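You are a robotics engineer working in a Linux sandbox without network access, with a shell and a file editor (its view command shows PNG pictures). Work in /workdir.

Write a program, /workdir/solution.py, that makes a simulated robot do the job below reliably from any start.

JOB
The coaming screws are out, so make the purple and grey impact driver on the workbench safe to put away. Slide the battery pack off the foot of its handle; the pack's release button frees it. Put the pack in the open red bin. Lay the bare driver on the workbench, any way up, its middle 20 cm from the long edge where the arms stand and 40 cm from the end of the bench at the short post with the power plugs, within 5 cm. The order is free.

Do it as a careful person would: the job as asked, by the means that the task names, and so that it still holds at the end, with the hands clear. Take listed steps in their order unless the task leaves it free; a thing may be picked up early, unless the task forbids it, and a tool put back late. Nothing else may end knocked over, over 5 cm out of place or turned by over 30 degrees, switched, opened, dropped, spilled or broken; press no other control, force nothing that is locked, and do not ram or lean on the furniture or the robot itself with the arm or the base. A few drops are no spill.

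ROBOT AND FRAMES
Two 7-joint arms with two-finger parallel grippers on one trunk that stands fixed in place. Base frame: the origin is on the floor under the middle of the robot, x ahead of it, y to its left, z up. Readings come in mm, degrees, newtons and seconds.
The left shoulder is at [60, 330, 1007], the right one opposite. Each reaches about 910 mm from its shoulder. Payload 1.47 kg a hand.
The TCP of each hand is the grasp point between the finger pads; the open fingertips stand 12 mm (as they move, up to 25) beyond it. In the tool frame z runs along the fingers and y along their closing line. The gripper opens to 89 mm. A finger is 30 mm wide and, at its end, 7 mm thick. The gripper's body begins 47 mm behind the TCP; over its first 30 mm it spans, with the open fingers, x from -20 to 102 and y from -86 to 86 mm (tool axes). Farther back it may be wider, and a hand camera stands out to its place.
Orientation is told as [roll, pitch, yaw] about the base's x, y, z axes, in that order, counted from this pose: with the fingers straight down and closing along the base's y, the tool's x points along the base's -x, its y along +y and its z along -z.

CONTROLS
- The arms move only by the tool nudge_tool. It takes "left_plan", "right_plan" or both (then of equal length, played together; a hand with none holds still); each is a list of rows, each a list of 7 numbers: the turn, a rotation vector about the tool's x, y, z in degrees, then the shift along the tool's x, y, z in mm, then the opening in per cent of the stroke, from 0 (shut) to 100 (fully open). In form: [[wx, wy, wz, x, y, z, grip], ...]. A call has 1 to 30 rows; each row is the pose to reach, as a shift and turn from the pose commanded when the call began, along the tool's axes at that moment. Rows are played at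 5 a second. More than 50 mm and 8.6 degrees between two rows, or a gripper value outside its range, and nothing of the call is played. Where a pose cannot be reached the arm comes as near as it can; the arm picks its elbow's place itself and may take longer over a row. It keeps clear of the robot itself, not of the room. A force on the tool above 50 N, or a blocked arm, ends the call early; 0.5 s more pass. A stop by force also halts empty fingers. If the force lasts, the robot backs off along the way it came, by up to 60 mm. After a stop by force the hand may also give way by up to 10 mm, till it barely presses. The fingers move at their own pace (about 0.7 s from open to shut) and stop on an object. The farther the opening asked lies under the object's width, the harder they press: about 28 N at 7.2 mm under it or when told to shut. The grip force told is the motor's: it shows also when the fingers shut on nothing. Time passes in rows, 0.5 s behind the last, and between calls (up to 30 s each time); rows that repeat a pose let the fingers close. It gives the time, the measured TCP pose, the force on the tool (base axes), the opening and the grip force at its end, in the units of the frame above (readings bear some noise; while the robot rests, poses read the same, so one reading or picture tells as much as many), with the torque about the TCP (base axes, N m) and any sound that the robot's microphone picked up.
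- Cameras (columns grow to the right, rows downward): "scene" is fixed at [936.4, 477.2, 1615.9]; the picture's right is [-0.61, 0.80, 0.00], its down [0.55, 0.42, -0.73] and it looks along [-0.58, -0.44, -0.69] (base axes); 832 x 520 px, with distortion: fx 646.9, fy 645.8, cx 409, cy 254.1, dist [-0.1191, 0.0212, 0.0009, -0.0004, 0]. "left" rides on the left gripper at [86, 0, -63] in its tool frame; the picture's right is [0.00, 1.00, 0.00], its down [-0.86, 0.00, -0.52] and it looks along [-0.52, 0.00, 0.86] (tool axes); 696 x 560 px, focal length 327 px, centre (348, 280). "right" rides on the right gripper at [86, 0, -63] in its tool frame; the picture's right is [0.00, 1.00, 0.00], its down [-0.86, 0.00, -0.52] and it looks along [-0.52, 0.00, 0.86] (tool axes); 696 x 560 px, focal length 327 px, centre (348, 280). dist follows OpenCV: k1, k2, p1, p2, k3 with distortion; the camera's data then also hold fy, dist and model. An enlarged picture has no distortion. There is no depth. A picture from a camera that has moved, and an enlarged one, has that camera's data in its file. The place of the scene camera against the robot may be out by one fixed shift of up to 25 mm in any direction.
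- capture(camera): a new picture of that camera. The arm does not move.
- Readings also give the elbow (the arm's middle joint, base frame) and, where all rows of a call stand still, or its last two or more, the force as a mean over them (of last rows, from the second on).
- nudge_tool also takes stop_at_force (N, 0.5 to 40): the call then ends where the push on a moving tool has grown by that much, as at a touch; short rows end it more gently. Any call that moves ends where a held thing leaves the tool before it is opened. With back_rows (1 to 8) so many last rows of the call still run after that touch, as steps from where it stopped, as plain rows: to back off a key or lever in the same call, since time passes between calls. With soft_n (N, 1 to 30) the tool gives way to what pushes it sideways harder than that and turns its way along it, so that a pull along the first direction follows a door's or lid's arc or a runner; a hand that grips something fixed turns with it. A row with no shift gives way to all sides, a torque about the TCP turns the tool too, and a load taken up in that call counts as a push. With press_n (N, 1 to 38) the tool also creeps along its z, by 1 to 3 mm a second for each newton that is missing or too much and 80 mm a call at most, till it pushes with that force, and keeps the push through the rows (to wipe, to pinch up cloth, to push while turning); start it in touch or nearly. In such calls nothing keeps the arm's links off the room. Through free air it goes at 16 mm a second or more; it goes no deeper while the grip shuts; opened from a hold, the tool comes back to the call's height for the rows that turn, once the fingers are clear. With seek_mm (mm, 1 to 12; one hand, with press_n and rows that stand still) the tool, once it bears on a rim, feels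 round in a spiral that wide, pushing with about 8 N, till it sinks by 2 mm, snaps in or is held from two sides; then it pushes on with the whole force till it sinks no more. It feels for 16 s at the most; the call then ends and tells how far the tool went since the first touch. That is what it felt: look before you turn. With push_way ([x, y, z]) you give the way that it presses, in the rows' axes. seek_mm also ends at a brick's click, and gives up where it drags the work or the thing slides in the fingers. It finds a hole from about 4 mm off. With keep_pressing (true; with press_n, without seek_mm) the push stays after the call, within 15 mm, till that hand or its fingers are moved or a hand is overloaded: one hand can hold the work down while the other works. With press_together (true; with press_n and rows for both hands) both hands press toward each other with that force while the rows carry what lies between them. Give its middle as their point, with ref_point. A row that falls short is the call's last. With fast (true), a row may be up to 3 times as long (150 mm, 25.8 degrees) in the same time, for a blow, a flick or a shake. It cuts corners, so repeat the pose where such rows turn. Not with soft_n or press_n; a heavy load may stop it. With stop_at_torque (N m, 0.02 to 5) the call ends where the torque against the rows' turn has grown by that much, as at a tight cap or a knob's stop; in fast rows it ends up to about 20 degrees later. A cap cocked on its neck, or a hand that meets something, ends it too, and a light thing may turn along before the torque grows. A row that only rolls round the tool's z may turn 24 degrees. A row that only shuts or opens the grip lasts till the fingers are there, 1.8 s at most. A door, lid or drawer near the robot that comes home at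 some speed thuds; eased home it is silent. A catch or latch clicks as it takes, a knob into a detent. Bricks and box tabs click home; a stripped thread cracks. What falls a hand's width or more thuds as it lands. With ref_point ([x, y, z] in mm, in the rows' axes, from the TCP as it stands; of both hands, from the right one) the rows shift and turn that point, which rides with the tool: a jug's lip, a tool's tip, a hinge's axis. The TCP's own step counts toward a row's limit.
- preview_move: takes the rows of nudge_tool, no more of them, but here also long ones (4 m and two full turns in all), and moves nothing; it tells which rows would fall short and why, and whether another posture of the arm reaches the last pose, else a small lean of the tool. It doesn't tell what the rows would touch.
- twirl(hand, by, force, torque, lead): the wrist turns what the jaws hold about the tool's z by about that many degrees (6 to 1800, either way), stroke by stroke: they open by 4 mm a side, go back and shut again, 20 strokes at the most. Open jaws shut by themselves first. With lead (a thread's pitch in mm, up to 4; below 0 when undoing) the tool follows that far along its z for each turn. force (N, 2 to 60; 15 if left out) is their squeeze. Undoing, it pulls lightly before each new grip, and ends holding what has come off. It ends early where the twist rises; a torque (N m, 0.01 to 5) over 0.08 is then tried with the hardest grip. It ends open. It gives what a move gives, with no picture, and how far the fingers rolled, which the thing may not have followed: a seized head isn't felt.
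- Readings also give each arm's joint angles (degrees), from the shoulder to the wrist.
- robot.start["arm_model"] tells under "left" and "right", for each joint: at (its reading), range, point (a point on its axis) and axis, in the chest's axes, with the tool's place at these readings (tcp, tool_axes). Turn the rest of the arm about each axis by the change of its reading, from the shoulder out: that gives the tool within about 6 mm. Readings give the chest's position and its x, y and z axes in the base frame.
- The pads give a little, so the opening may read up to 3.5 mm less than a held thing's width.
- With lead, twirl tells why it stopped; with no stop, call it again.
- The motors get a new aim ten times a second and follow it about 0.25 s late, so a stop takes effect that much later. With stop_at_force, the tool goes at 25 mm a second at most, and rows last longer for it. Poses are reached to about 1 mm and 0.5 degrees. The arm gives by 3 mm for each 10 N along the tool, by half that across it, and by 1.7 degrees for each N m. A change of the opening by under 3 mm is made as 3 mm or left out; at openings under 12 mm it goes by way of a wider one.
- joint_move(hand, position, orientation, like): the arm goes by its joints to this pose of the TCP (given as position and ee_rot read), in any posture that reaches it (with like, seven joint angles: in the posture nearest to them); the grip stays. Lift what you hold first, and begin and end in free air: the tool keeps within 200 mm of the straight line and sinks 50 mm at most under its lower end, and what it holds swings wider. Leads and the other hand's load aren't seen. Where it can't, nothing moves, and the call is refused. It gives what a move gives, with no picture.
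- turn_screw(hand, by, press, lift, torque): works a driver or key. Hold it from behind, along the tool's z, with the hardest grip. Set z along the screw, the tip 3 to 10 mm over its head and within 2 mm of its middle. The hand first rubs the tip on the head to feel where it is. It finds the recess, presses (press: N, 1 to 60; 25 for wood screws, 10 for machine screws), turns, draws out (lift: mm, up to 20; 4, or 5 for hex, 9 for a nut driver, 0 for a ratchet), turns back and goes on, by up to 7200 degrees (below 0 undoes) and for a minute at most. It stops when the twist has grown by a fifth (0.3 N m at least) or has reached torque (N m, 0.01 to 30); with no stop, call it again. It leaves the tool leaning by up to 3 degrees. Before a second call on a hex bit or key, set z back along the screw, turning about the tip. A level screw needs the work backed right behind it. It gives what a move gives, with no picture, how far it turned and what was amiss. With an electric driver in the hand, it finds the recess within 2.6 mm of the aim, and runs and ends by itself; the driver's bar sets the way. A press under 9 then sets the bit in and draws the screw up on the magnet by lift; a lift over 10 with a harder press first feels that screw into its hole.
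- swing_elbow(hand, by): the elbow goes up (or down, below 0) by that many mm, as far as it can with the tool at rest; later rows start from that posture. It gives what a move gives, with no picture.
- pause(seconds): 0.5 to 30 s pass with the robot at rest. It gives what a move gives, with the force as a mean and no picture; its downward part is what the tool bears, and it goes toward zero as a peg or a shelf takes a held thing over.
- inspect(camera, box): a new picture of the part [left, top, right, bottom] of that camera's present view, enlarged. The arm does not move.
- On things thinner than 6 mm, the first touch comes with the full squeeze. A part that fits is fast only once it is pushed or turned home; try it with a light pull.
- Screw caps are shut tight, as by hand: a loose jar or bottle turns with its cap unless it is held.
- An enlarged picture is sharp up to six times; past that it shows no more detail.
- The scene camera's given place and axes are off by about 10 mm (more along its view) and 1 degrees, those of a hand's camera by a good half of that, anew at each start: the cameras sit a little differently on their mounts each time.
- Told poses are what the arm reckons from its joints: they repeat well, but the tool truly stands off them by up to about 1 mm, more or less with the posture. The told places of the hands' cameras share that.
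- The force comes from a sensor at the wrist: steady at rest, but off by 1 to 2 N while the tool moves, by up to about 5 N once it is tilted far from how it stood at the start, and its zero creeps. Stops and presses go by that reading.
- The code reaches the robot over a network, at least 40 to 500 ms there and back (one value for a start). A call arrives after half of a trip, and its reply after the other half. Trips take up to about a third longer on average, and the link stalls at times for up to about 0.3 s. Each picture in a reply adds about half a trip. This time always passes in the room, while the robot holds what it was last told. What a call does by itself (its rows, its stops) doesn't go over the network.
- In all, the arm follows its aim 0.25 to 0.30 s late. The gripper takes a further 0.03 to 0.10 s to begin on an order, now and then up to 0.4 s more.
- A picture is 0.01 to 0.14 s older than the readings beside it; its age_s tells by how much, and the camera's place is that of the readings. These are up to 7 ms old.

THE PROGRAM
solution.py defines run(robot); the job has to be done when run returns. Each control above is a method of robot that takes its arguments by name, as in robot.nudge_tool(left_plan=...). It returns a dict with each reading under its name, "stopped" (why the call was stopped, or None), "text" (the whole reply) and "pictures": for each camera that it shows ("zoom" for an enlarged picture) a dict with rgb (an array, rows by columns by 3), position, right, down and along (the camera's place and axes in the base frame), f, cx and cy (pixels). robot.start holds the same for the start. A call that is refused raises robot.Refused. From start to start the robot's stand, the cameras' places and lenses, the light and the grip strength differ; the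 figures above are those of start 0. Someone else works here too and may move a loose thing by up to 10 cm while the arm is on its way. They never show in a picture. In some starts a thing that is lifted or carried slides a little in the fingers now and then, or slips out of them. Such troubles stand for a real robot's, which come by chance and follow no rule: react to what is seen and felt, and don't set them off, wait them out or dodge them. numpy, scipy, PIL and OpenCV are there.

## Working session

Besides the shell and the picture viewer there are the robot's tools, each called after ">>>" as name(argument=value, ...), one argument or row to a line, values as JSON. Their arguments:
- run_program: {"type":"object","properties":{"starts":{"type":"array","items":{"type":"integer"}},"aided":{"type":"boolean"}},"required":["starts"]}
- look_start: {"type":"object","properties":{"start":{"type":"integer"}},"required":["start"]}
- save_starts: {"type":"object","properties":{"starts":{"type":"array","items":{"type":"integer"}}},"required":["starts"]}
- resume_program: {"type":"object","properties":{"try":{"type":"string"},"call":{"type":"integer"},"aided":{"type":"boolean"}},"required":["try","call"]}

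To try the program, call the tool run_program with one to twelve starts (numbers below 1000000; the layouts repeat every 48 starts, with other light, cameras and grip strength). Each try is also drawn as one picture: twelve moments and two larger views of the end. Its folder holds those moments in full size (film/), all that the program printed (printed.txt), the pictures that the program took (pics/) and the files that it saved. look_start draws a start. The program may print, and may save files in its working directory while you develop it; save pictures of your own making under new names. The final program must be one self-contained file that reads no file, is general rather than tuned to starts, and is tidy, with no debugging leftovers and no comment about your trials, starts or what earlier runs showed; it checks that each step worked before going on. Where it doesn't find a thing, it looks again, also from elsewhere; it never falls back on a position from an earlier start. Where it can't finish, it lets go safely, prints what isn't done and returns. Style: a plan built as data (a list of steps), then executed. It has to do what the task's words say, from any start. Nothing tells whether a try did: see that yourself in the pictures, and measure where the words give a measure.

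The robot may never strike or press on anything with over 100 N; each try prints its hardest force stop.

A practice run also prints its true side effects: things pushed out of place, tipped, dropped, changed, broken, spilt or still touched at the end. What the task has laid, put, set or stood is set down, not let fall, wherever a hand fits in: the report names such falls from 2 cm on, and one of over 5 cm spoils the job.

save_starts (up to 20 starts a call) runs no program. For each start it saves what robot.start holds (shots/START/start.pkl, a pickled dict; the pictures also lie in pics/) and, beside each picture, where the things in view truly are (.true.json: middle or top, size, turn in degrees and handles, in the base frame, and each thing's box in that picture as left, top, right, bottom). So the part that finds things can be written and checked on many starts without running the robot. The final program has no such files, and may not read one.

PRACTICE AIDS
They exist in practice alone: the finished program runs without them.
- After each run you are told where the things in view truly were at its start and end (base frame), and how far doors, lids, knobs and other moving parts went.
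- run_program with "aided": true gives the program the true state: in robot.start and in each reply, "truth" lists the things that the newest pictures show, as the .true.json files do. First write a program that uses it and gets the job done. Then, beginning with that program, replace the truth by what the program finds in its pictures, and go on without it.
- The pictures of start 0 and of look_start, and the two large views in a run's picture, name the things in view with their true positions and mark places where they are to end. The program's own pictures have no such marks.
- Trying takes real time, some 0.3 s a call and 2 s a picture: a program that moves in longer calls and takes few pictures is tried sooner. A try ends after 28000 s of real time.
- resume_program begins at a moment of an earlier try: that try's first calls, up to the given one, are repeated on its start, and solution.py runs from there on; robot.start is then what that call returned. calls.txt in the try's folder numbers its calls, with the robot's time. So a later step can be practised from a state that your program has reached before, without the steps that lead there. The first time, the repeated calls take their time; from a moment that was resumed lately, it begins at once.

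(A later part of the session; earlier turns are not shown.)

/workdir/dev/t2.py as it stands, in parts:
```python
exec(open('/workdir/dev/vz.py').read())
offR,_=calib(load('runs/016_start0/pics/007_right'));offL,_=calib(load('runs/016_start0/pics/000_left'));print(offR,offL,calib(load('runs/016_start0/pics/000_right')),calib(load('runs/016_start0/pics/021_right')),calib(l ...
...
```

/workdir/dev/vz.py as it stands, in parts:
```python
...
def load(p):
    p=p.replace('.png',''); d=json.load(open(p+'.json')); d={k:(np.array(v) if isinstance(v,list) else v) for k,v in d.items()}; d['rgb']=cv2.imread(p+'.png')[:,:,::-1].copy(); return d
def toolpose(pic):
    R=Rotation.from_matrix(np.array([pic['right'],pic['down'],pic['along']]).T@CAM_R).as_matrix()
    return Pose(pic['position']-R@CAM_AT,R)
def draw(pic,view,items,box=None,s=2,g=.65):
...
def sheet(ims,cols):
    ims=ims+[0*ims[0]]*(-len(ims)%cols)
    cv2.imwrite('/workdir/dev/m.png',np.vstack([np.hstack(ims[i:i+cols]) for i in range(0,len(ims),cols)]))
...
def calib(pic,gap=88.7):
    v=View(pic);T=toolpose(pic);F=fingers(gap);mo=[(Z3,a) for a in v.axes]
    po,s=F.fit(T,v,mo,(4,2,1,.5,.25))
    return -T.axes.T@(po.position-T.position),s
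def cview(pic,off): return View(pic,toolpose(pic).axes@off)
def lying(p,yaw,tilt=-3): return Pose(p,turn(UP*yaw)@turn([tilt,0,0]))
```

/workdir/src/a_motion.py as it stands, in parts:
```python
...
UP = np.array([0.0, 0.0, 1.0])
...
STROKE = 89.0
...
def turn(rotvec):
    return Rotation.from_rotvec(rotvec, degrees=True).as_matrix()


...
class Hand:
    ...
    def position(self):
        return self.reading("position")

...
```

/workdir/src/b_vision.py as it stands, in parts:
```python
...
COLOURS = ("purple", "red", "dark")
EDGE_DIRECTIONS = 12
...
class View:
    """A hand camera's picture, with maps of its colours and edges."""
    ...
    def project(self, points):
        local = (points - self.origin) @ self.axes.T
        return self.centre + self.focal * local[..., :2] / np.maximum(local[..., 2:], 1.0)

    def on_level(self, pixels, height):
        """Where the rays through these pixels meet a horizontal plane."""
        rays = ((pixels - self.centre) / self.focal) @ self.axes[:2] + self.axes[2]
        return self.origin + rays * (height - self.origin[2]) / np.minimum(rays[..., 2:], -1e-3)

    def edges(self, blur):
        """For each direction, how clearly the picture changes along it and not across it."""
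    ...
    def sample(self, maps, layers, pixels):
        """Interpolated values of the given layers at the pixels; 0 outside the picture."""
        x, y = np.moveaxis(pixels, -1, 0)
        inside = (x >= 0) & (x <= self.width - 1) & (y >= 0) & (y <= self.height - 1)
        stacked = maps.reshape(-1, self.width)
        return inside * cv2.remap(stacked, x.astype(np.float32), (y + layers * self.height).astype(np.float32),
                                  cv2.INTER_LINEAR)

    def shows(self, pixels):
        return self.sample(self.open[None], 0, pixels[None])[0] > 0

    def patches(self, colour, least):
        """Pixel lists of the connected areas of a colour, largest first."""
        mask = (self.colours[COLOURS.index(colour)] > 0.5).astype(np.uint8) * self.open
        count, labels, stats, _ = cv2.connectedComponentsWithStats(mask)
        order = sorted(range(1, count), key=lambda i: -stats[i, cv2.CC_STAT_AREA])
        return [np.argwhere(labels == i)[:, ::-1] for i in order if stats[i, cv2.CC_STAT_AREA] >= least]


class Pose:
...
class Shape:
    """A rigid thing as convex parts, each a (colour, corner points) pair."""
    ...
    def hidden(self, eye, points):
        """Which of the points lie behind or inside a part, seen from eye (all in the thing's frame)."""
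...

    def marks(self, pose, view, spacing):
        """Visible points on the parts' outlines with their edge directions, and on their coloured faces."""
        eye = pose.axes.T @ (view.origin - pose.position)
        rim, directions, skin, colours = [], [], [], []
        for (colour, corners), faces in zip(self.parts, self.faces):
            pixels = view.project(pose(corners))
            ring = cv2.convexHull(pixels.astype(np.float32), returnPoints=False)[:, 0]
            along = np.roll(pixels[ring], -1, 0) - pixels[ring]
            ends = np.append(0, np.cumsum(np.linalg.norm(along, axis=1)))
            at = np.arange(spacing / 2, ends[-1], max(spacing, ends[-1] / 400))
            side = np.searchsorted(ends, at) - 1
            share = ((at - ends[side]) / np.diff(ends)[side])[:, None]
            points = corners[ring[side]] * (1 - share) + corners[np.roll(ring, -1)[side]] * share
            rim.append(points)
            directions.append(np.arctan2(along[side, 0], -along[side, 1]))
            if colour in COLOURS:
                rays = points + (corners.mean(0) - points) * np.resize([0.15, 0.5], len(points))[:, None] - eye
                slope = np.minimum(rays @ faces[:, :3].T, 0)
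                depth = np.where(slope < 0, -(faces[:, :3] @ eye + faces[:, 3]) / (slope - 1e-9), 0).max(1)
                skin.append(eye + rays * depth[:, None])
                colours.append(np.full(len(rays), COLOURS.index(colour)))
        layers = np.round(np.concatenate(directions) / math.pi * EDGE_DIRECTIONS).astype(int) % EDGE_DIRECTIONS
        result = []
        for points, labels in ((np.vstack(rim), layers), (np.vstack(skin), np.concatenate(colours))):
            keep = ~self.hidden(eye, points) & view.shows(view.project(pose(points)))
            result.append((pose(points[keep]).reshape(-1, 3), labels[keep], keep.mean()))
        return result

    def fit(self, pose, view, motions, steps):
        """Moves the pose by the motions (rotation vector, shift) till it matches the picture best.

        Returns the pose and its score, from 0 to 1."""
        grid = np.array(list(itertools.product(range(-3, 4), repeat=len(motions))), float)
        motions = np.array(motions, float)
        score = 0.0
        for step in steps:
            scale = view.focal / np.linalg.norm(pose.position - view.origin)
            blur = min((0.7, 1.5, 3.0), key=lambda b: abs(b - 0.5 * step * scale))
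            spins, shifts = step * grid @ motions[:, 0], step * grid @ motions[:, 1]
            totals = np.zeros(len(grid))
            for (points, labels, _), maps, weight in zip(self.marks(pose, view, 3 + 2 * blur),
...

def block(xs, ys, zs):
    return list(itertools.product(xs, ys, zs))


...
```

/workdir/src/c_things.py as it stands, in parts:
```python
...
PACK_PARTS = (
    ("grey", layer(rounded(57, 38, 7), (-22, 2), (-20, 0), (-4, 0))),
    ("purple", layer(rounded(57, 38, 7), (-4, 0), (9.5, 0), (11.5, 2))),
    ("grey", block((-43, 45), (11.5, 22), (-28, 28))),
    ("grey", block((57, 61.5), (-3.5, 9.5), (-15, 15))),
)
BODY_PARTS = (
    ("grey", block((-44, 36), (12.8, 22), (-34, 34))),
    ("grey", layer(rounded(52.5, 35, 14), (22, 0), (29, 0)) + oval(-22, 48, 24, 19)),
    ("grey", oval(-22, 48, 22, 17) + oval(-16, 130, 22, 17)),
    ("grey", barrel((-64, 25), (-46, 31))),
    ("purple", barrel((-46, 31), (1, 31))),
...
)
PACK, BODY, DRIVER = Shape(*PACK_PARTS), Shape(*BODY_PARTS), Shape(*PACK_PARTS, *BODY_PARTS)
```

View /workdir/dev/m.png

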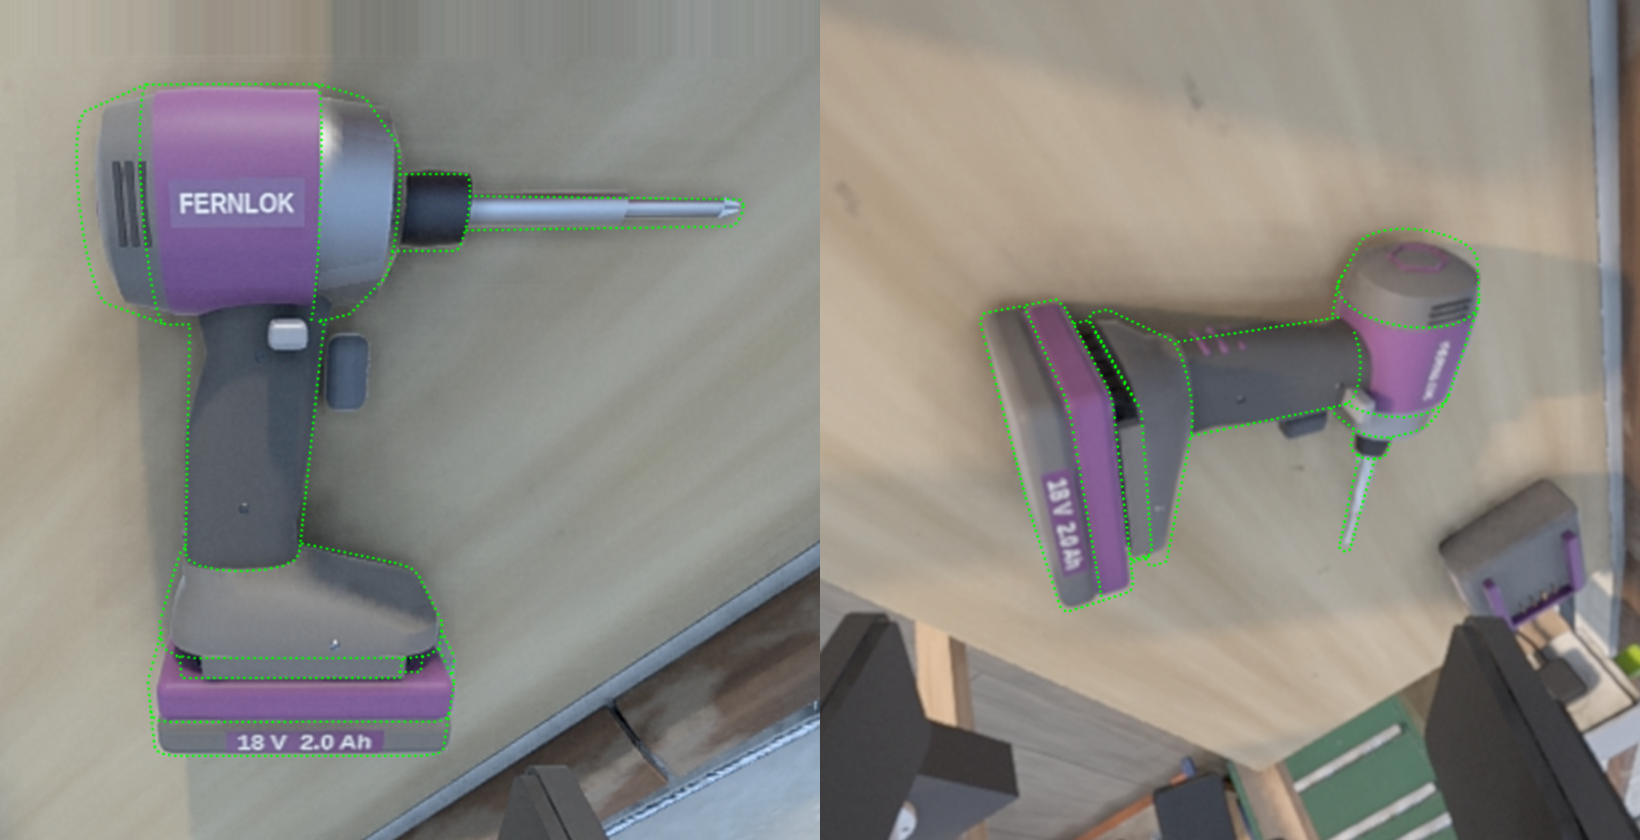

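```bash
cd /workdir
python3 - <<'E'
s=open('src/b_vision.py').read()
a=s.index("    def marks(self"); b=s.index("def block(")
s=s[:a]+'''    def marks(self, pose, view, spacing):
        """Points that the view should show: on the parts' outlines, and on their coloured faces.

        Each of the two sets comes with the layers of the edge or colour maps that its points belong in."""
        eye = pose.axes.T @ (view.origin - pose.position)
        rim, skin = [], [np.empty((0, 4))]
        for (colour, corners), faces in zip(self.parts, self.faces):
            pixels = view.project(pose(corners))
            ring = cv2.convexHull(pixels.astype(np.float32), returnPoints=False)[:, 0]
            along = np.roll(pixels[ring], -1, 0) - pixels[ring]
            ends = np.append(0, np.cumsum(np.linalg.norm(along, axis=1)))
            at = np.arange(spacing / 2, ends[-1], max(spacing, ends[-1] / 400))
            side = np.searchsorted(ends, at) - 1
            share = ((at - ends[side]) / np.diff(ends)[side])[:, None]
            points = corners[ring[side]] * (1 - share) + corners[np.roll(ring, -1)[side]] * share
            normals = np.arctan2(along[side, 0], -along[side, 1]) / math.pi * EDGE_DIRECTIONS
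            rim.append(np.column_stack([points, np.round(normals) % EDGE_DIRECTIONS]))
            if colour in COLOURS:
                rays = points + (corners.mean(0) - points) * np.resize([0.15, 0.5], len(at))[:, None] - eye
                slope = np.minimum(rays @ faces[:, :3].T, 0)
                depth = np.where(slope < 0, -(faces[:, :3] @ eye + faces[:, 3]) / (slope - 1e-9), 0).max(1)
                skin.append(np.column_stack([eye + rays * depth[:, None], np.full(len(at), COLOURS.index(colour))]))
        result = []
        for marks in (np.vstack(rim), np.vstack(skin)):
            marks = marks[~self.hidden(eye, marks[:, :3])]
            points = pose.position + marks[:, :3] @ pose.axes.T
            shown = view.shows(view.project(points))
            result.append((points[shown], marks[shown, 3], len(points)))
        return result

    def fit(self, pose, views, motions, steps, in_sight=0.3):
        """Moves the pose by the motions, each a (spin, shift) pair, till it matches the views best.

        Returns the pose and a score from 0 to 1, which suffers if less than in_sight of the thing shows."""
        grid = np.array(list(itertools.product(range(-3, 4), repeat=len(motions))), float)
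        motions = np.array(motions, float)
        score = 0.0
        for step in steps:
            spins, shifts = step * grid @ motions[:, 0], step * grid @ motions[:, 1]
            totals = -1e-6 * (grid ** 2).sum(1)
            for view in views:
                step_pixels = step * view.focal / np.linalg.norm(pose.position - view.origin)
                blur = min((0.7, 1.5, 3.0), key=lambda b: abs(b - step_pixels / 2))
                marks = self.marks(pose, view, 3 + 2 * blur)
                for (points, layers, count), maps, weight in zip(marks, (view.edges(blur), view.colours), (0.75, 0.25)):
                    if len(points):
                        moved = points + shifts[:, None] + np.cross(np.radians(spins)[:, None], points - pose.position)
                        found = view.sample(maps, layers, view.project(moved)).sum(1)
                        totals += weight * found / max(len(points), in_sight * count) / len(views)
            best = totals.argmax()
            pose, score = Pose(pose.position + shifts[best], turn(spins[best]) @ pose.axes), totals[best]
        return pose, float(score)


'''+s[b:]
s=s.replace('''        return self.sample(self.open[None], 0, pixels[None])[0] > 0
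''','''        x, y = np.round(np.clip(pixels, -1, (self.width, self.height))).astype(int).T
        return np.pad(self.open, (0, 1))[y, x] > 0

    def cover(self, points):
        """Leaves the part of the picture that these points enclose out of all matching."""
        cv2.fillConvexPoly(self.open, cv2.convexHull(np.round(self.project(points)).astype(np.int32)), 0)
''')
open('src/b_vision.py','w').write(s)
s=open('dev/vz.py').read().replace("F.fit(T,v,","F.fit(T,[v],")
s=s.replace("def cview(pic,off): return View(pic,toolpose(pic).axes@off)","""def cview(pic,off,gap=88.7):
    T=toolpose(pic); v=View(pic,T.axes@off)
    for part in gripper_outline(gap): v.cover(T(part))
    return v""")
open('dev/vz.py','w').write(s)
E
cat >> src/b_vision.py <<'E'


def tip_reach(gap):
    """How far the fingertips stand beyond the TCP."""
    return 25 - 13 * (gap / STROKE) ** 2


def gripper_outline(gap):
    """The parts of the gripper that hide things from its camera, in tool axes."""
    half, tip = gap / 2, tip_reach(gap)
    return [block((-20, 28), (-70, 70), (-55, -45))] + [
        block((-16, 16), (side * (half - 1), side * (half + 9)), (tip - 45, tip + 1))
        + block((-16, 16), (side * (half + 5), side * (half + 45)), (-50, tip - 48)) for side in (-1, 1)]
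E
python3 - <<'E'
s=open('/workdir/src/c_things.py').read()
s=s[:s.index("PACK, BODY, DRIVER =")]+'''BIN_PARTS = (
    ("red", block((-117, 115), (-72, 72), (0, 3))),
    ("red", block((-117, 117), (-75, -72), (0, 125))),
    ("red", block((-117, 117), (72, 75), (0, 125))),
    ("red", block((-117, -105), (-72, 72), (0, 125))),
    ("red", block((114, 117), (-72, 72), (0, 65))),
)
# The bench's frame has its origin at the corner between the arms' edge and the plug end.
BENCH_END = Shape(("wood", block((0, 422), (0, 600), (-1, 0))))

NO_MOTION = np.zeros(3)
ON_THE_BENCH = [(NO_MOTION, (1, 0, 0)), (NO_MOTION, (0, 1, 0)), (0.7 * UP, NO_MOTION)]
FINE_STEPS = (2, 1, 0.4)


class Thing:
    """Something loose on the bench: its shape, its telling colour and the ways in which it can rest."""

    def __init__(self, name, parts, colour, mark, rests, least_score):
        self.name, self.shape, self.colour = name, Shape(*parts), colour
        self.mark, self.least_score = np.array(mark, float), least_score
        self.rests = [(turn(spin), height) for spin, height in rests]

    def follow(self, pose, view):
        """The thing's pose if the view shows it close to the given one, else None."""
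        pose, score = max((self.shape.fit(pose, [view], ON_THE_BENCH, first + FINE_STEPS) for first in ((), (5,))),
                          key=lambda found: found[1])
        self.score = score
        return pose if score >= self.least_score else None

    def search(self, view, level):
        """The thing's pose anywhere in the view on a top at that level, else None."""
        found = []
        for patch in view.patches(self.colour, 60)[:4]:
            for (axes, height), yaw in itertools.product(self.rests, range(0, 360, 20)):
                axes = turn(UP * yaw) @ axes
                mark = axes @ self.mark
                place = view.on_level(patch, level + height + mark[2]).mean(0) - mark
                if 200 < place[0] < 950 and abs(place[1]) < 750:
                    found.append(self.shape.fit(Pose(place, axes), [view], ON_THE_BENCH, (7,), in_sight=0.7))
        found.sort(key=lambda pair: -pair[1])
        found = [self.shape.fit(pose, [view], ON_THE_BENCH, (5,) + FINE_STEPS, in_sight=0.7) for pose, _ in found[:6]]
        pose, score = max(found, key=lambda pair: pair[1], default=(None, 0))
        self.score = score
        return pose if score >= self.least_score else None


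ON_ITS_SIDE = ((-3, 0, 0), 38)
DRIVER = Thing("the driver", PACK_PARTS + BODY_PARTS, "purple", (-22, 160, 15), [ON_ITS_SIDE], 0.0)
BODY = Thing("the bare driver", BODY_PARTS, "purple", (-22, 160, 15), [ON_ITS_SIDE], 0.0)
PACK = Thing("the pack", PACK_PARTS, "purple", (0, 4, 0),
             [ON_ITS_SIDE, ((183, 0, 0), 38), ((90, 0, 0), 22), ((-90, 0, 0), 22)], 0.0)
BIN = Thing("the bin", BIN_PARTS, "red", (0, 0, 60), [((0, 0, 0), 0)], 0.0)
'''
open('/workdir/src/c_things.py','w').write(s)
E
cat > dev/t3.py <<'E'
exec(open('/workdir/dev/vz.py').read())
from multiprocessing import Pool
cv2.setNumThreads(1)
def yaw(p): return np.degrees(np.arctan2(p.axes[1,0],p.axes[0,0]))
def one(k):
    T={t['name']:t for h in ('left','right') for t in json.load(open(f'shots/{k}/pics/000_{h}.true.json'))['things']}
    o=[];ims=[]
    for h,th,nm,y0 in (('right',DRIVER,'battery pack',44),('left',DRIVER,'battery pack',44),('left',BIN,'parts bin',90)):
        pic=load(f'shots/{k}/pics/000_{h}');v=cview(pic,calib(pic)[0]);t=time.time()
        p=th.search(v,800)
        o+=[*(p.position[:2]-T[nm]['centre'][:2]),(yaw(p)-y0+180)%360-180,th.score*100,time.time()-t]
        ims.append(draw(pic,v,[(th.shape,p)],'auto',s=1)(330,260))
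    return o,ims
with Pool(2) as P: r=P.map(one,range(16))
o=np.array([x[0] for x in r]);print(o);print(np.median(o,0))
sheet([i for x in r[:5] for i in x[1]],5)
E
python3 dev/t3.py
```

```text
[[ 0.3  3.1  0.2 52.9  1.  -3.4  3.3 -0.9 50.4  1.   0.   5.4  0.2 58.   1. ]
 [-4.3 -1.4 -0.5 50.9  0.9 -2.6  4.6 -0.1 51.3  0.9  0.1  4.9 -0.1 60.6  0.8]
 [ 1.2 -1.2 -1.2 54.4  0.9 -0.3  4.4  0.  50.4  0.8 -0.8  5.   1.2 58.2  1. ]
 [ 3.4  4.4 -0.8 51.3  0.7 -7.4  8.5 -0.9 49.7  0.9 -1.4  5.7  0.2 62.   0.7]
 [ 2.   3.   0.2 52.4  1.  -1.1  3.5 -0.1 48.7  1.  -4.6  2.4  1.6 54.   1. ]
 [-1.1 -5.4 -0.8 53.5  1.   2.3 -3.8 -0.7 49.2  0.7  2.  -1.6  0.5 57.4  0.8]
 [-5.2 -0.4 -0.5 52.7  1.1 -3.1 -6.2 -0.1 51.8  0.8 -2.5 -5.8  0.9 59.3  0.9]
 [-0.   3.5 -0.5 53.8  0.6 -6.5  3.5 -0.5 50.6  0.8 -2.8  5.1  0.6 60.6  0.9]
 [ 1.1  3.3 -0.5 52.5  0.6  5.2  1.5 -0.2 49.9  0.9  4.3  4.5  0.5 59.4  0.8]
 [ 3.  -2.5 -1.2 53.5  0.9 -3.9  2.1 -0.9 49.4  1.  -1.3  4.1  0.5 56.4  0.9]
 [-0.5 -0.6 -0.9 52.6  0.9 -6.4  1.5 -1.2 47.7  0.7 -4.6  1.9  0.5 56.3  1.1]
 [ 0.4  4.5 -0.1 53.   0.8  1.1  0.3  0.3 49.6  1.  -0.6  0.9  1.5 58.3  0.9]
 [-2.9 -0.  -0.7 53.6  0.7 -2.  -1.8 -0.2 50.2  1.  -0.4  0.7  0.6 56.3  0.9]
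 [-3.8  4.1  0.  50.5  0.6 -7.6  0.6 -1.2 49.5  0.8 -1.2  2.1 -0.2 56.7  0.8]
 [-9.5  4.9 -0.9 53.5  0.8 -1.6  4.3 -0.1 52.5  0.9 -2.6  2.6  1.2 63.3  0.9]
 [-3.5 -6.  -0.4 49.8  0.8 -1.   2.7 -0.8 50.1  1.  -0.3  4.4  0.8 60.1  0.8]]
[-0.3  1.5 -0.5 52.8  0.8 -2.3  2.4 -0.4 50.   0.9 -1.   3.3  0.6 58.3  0.9]
```

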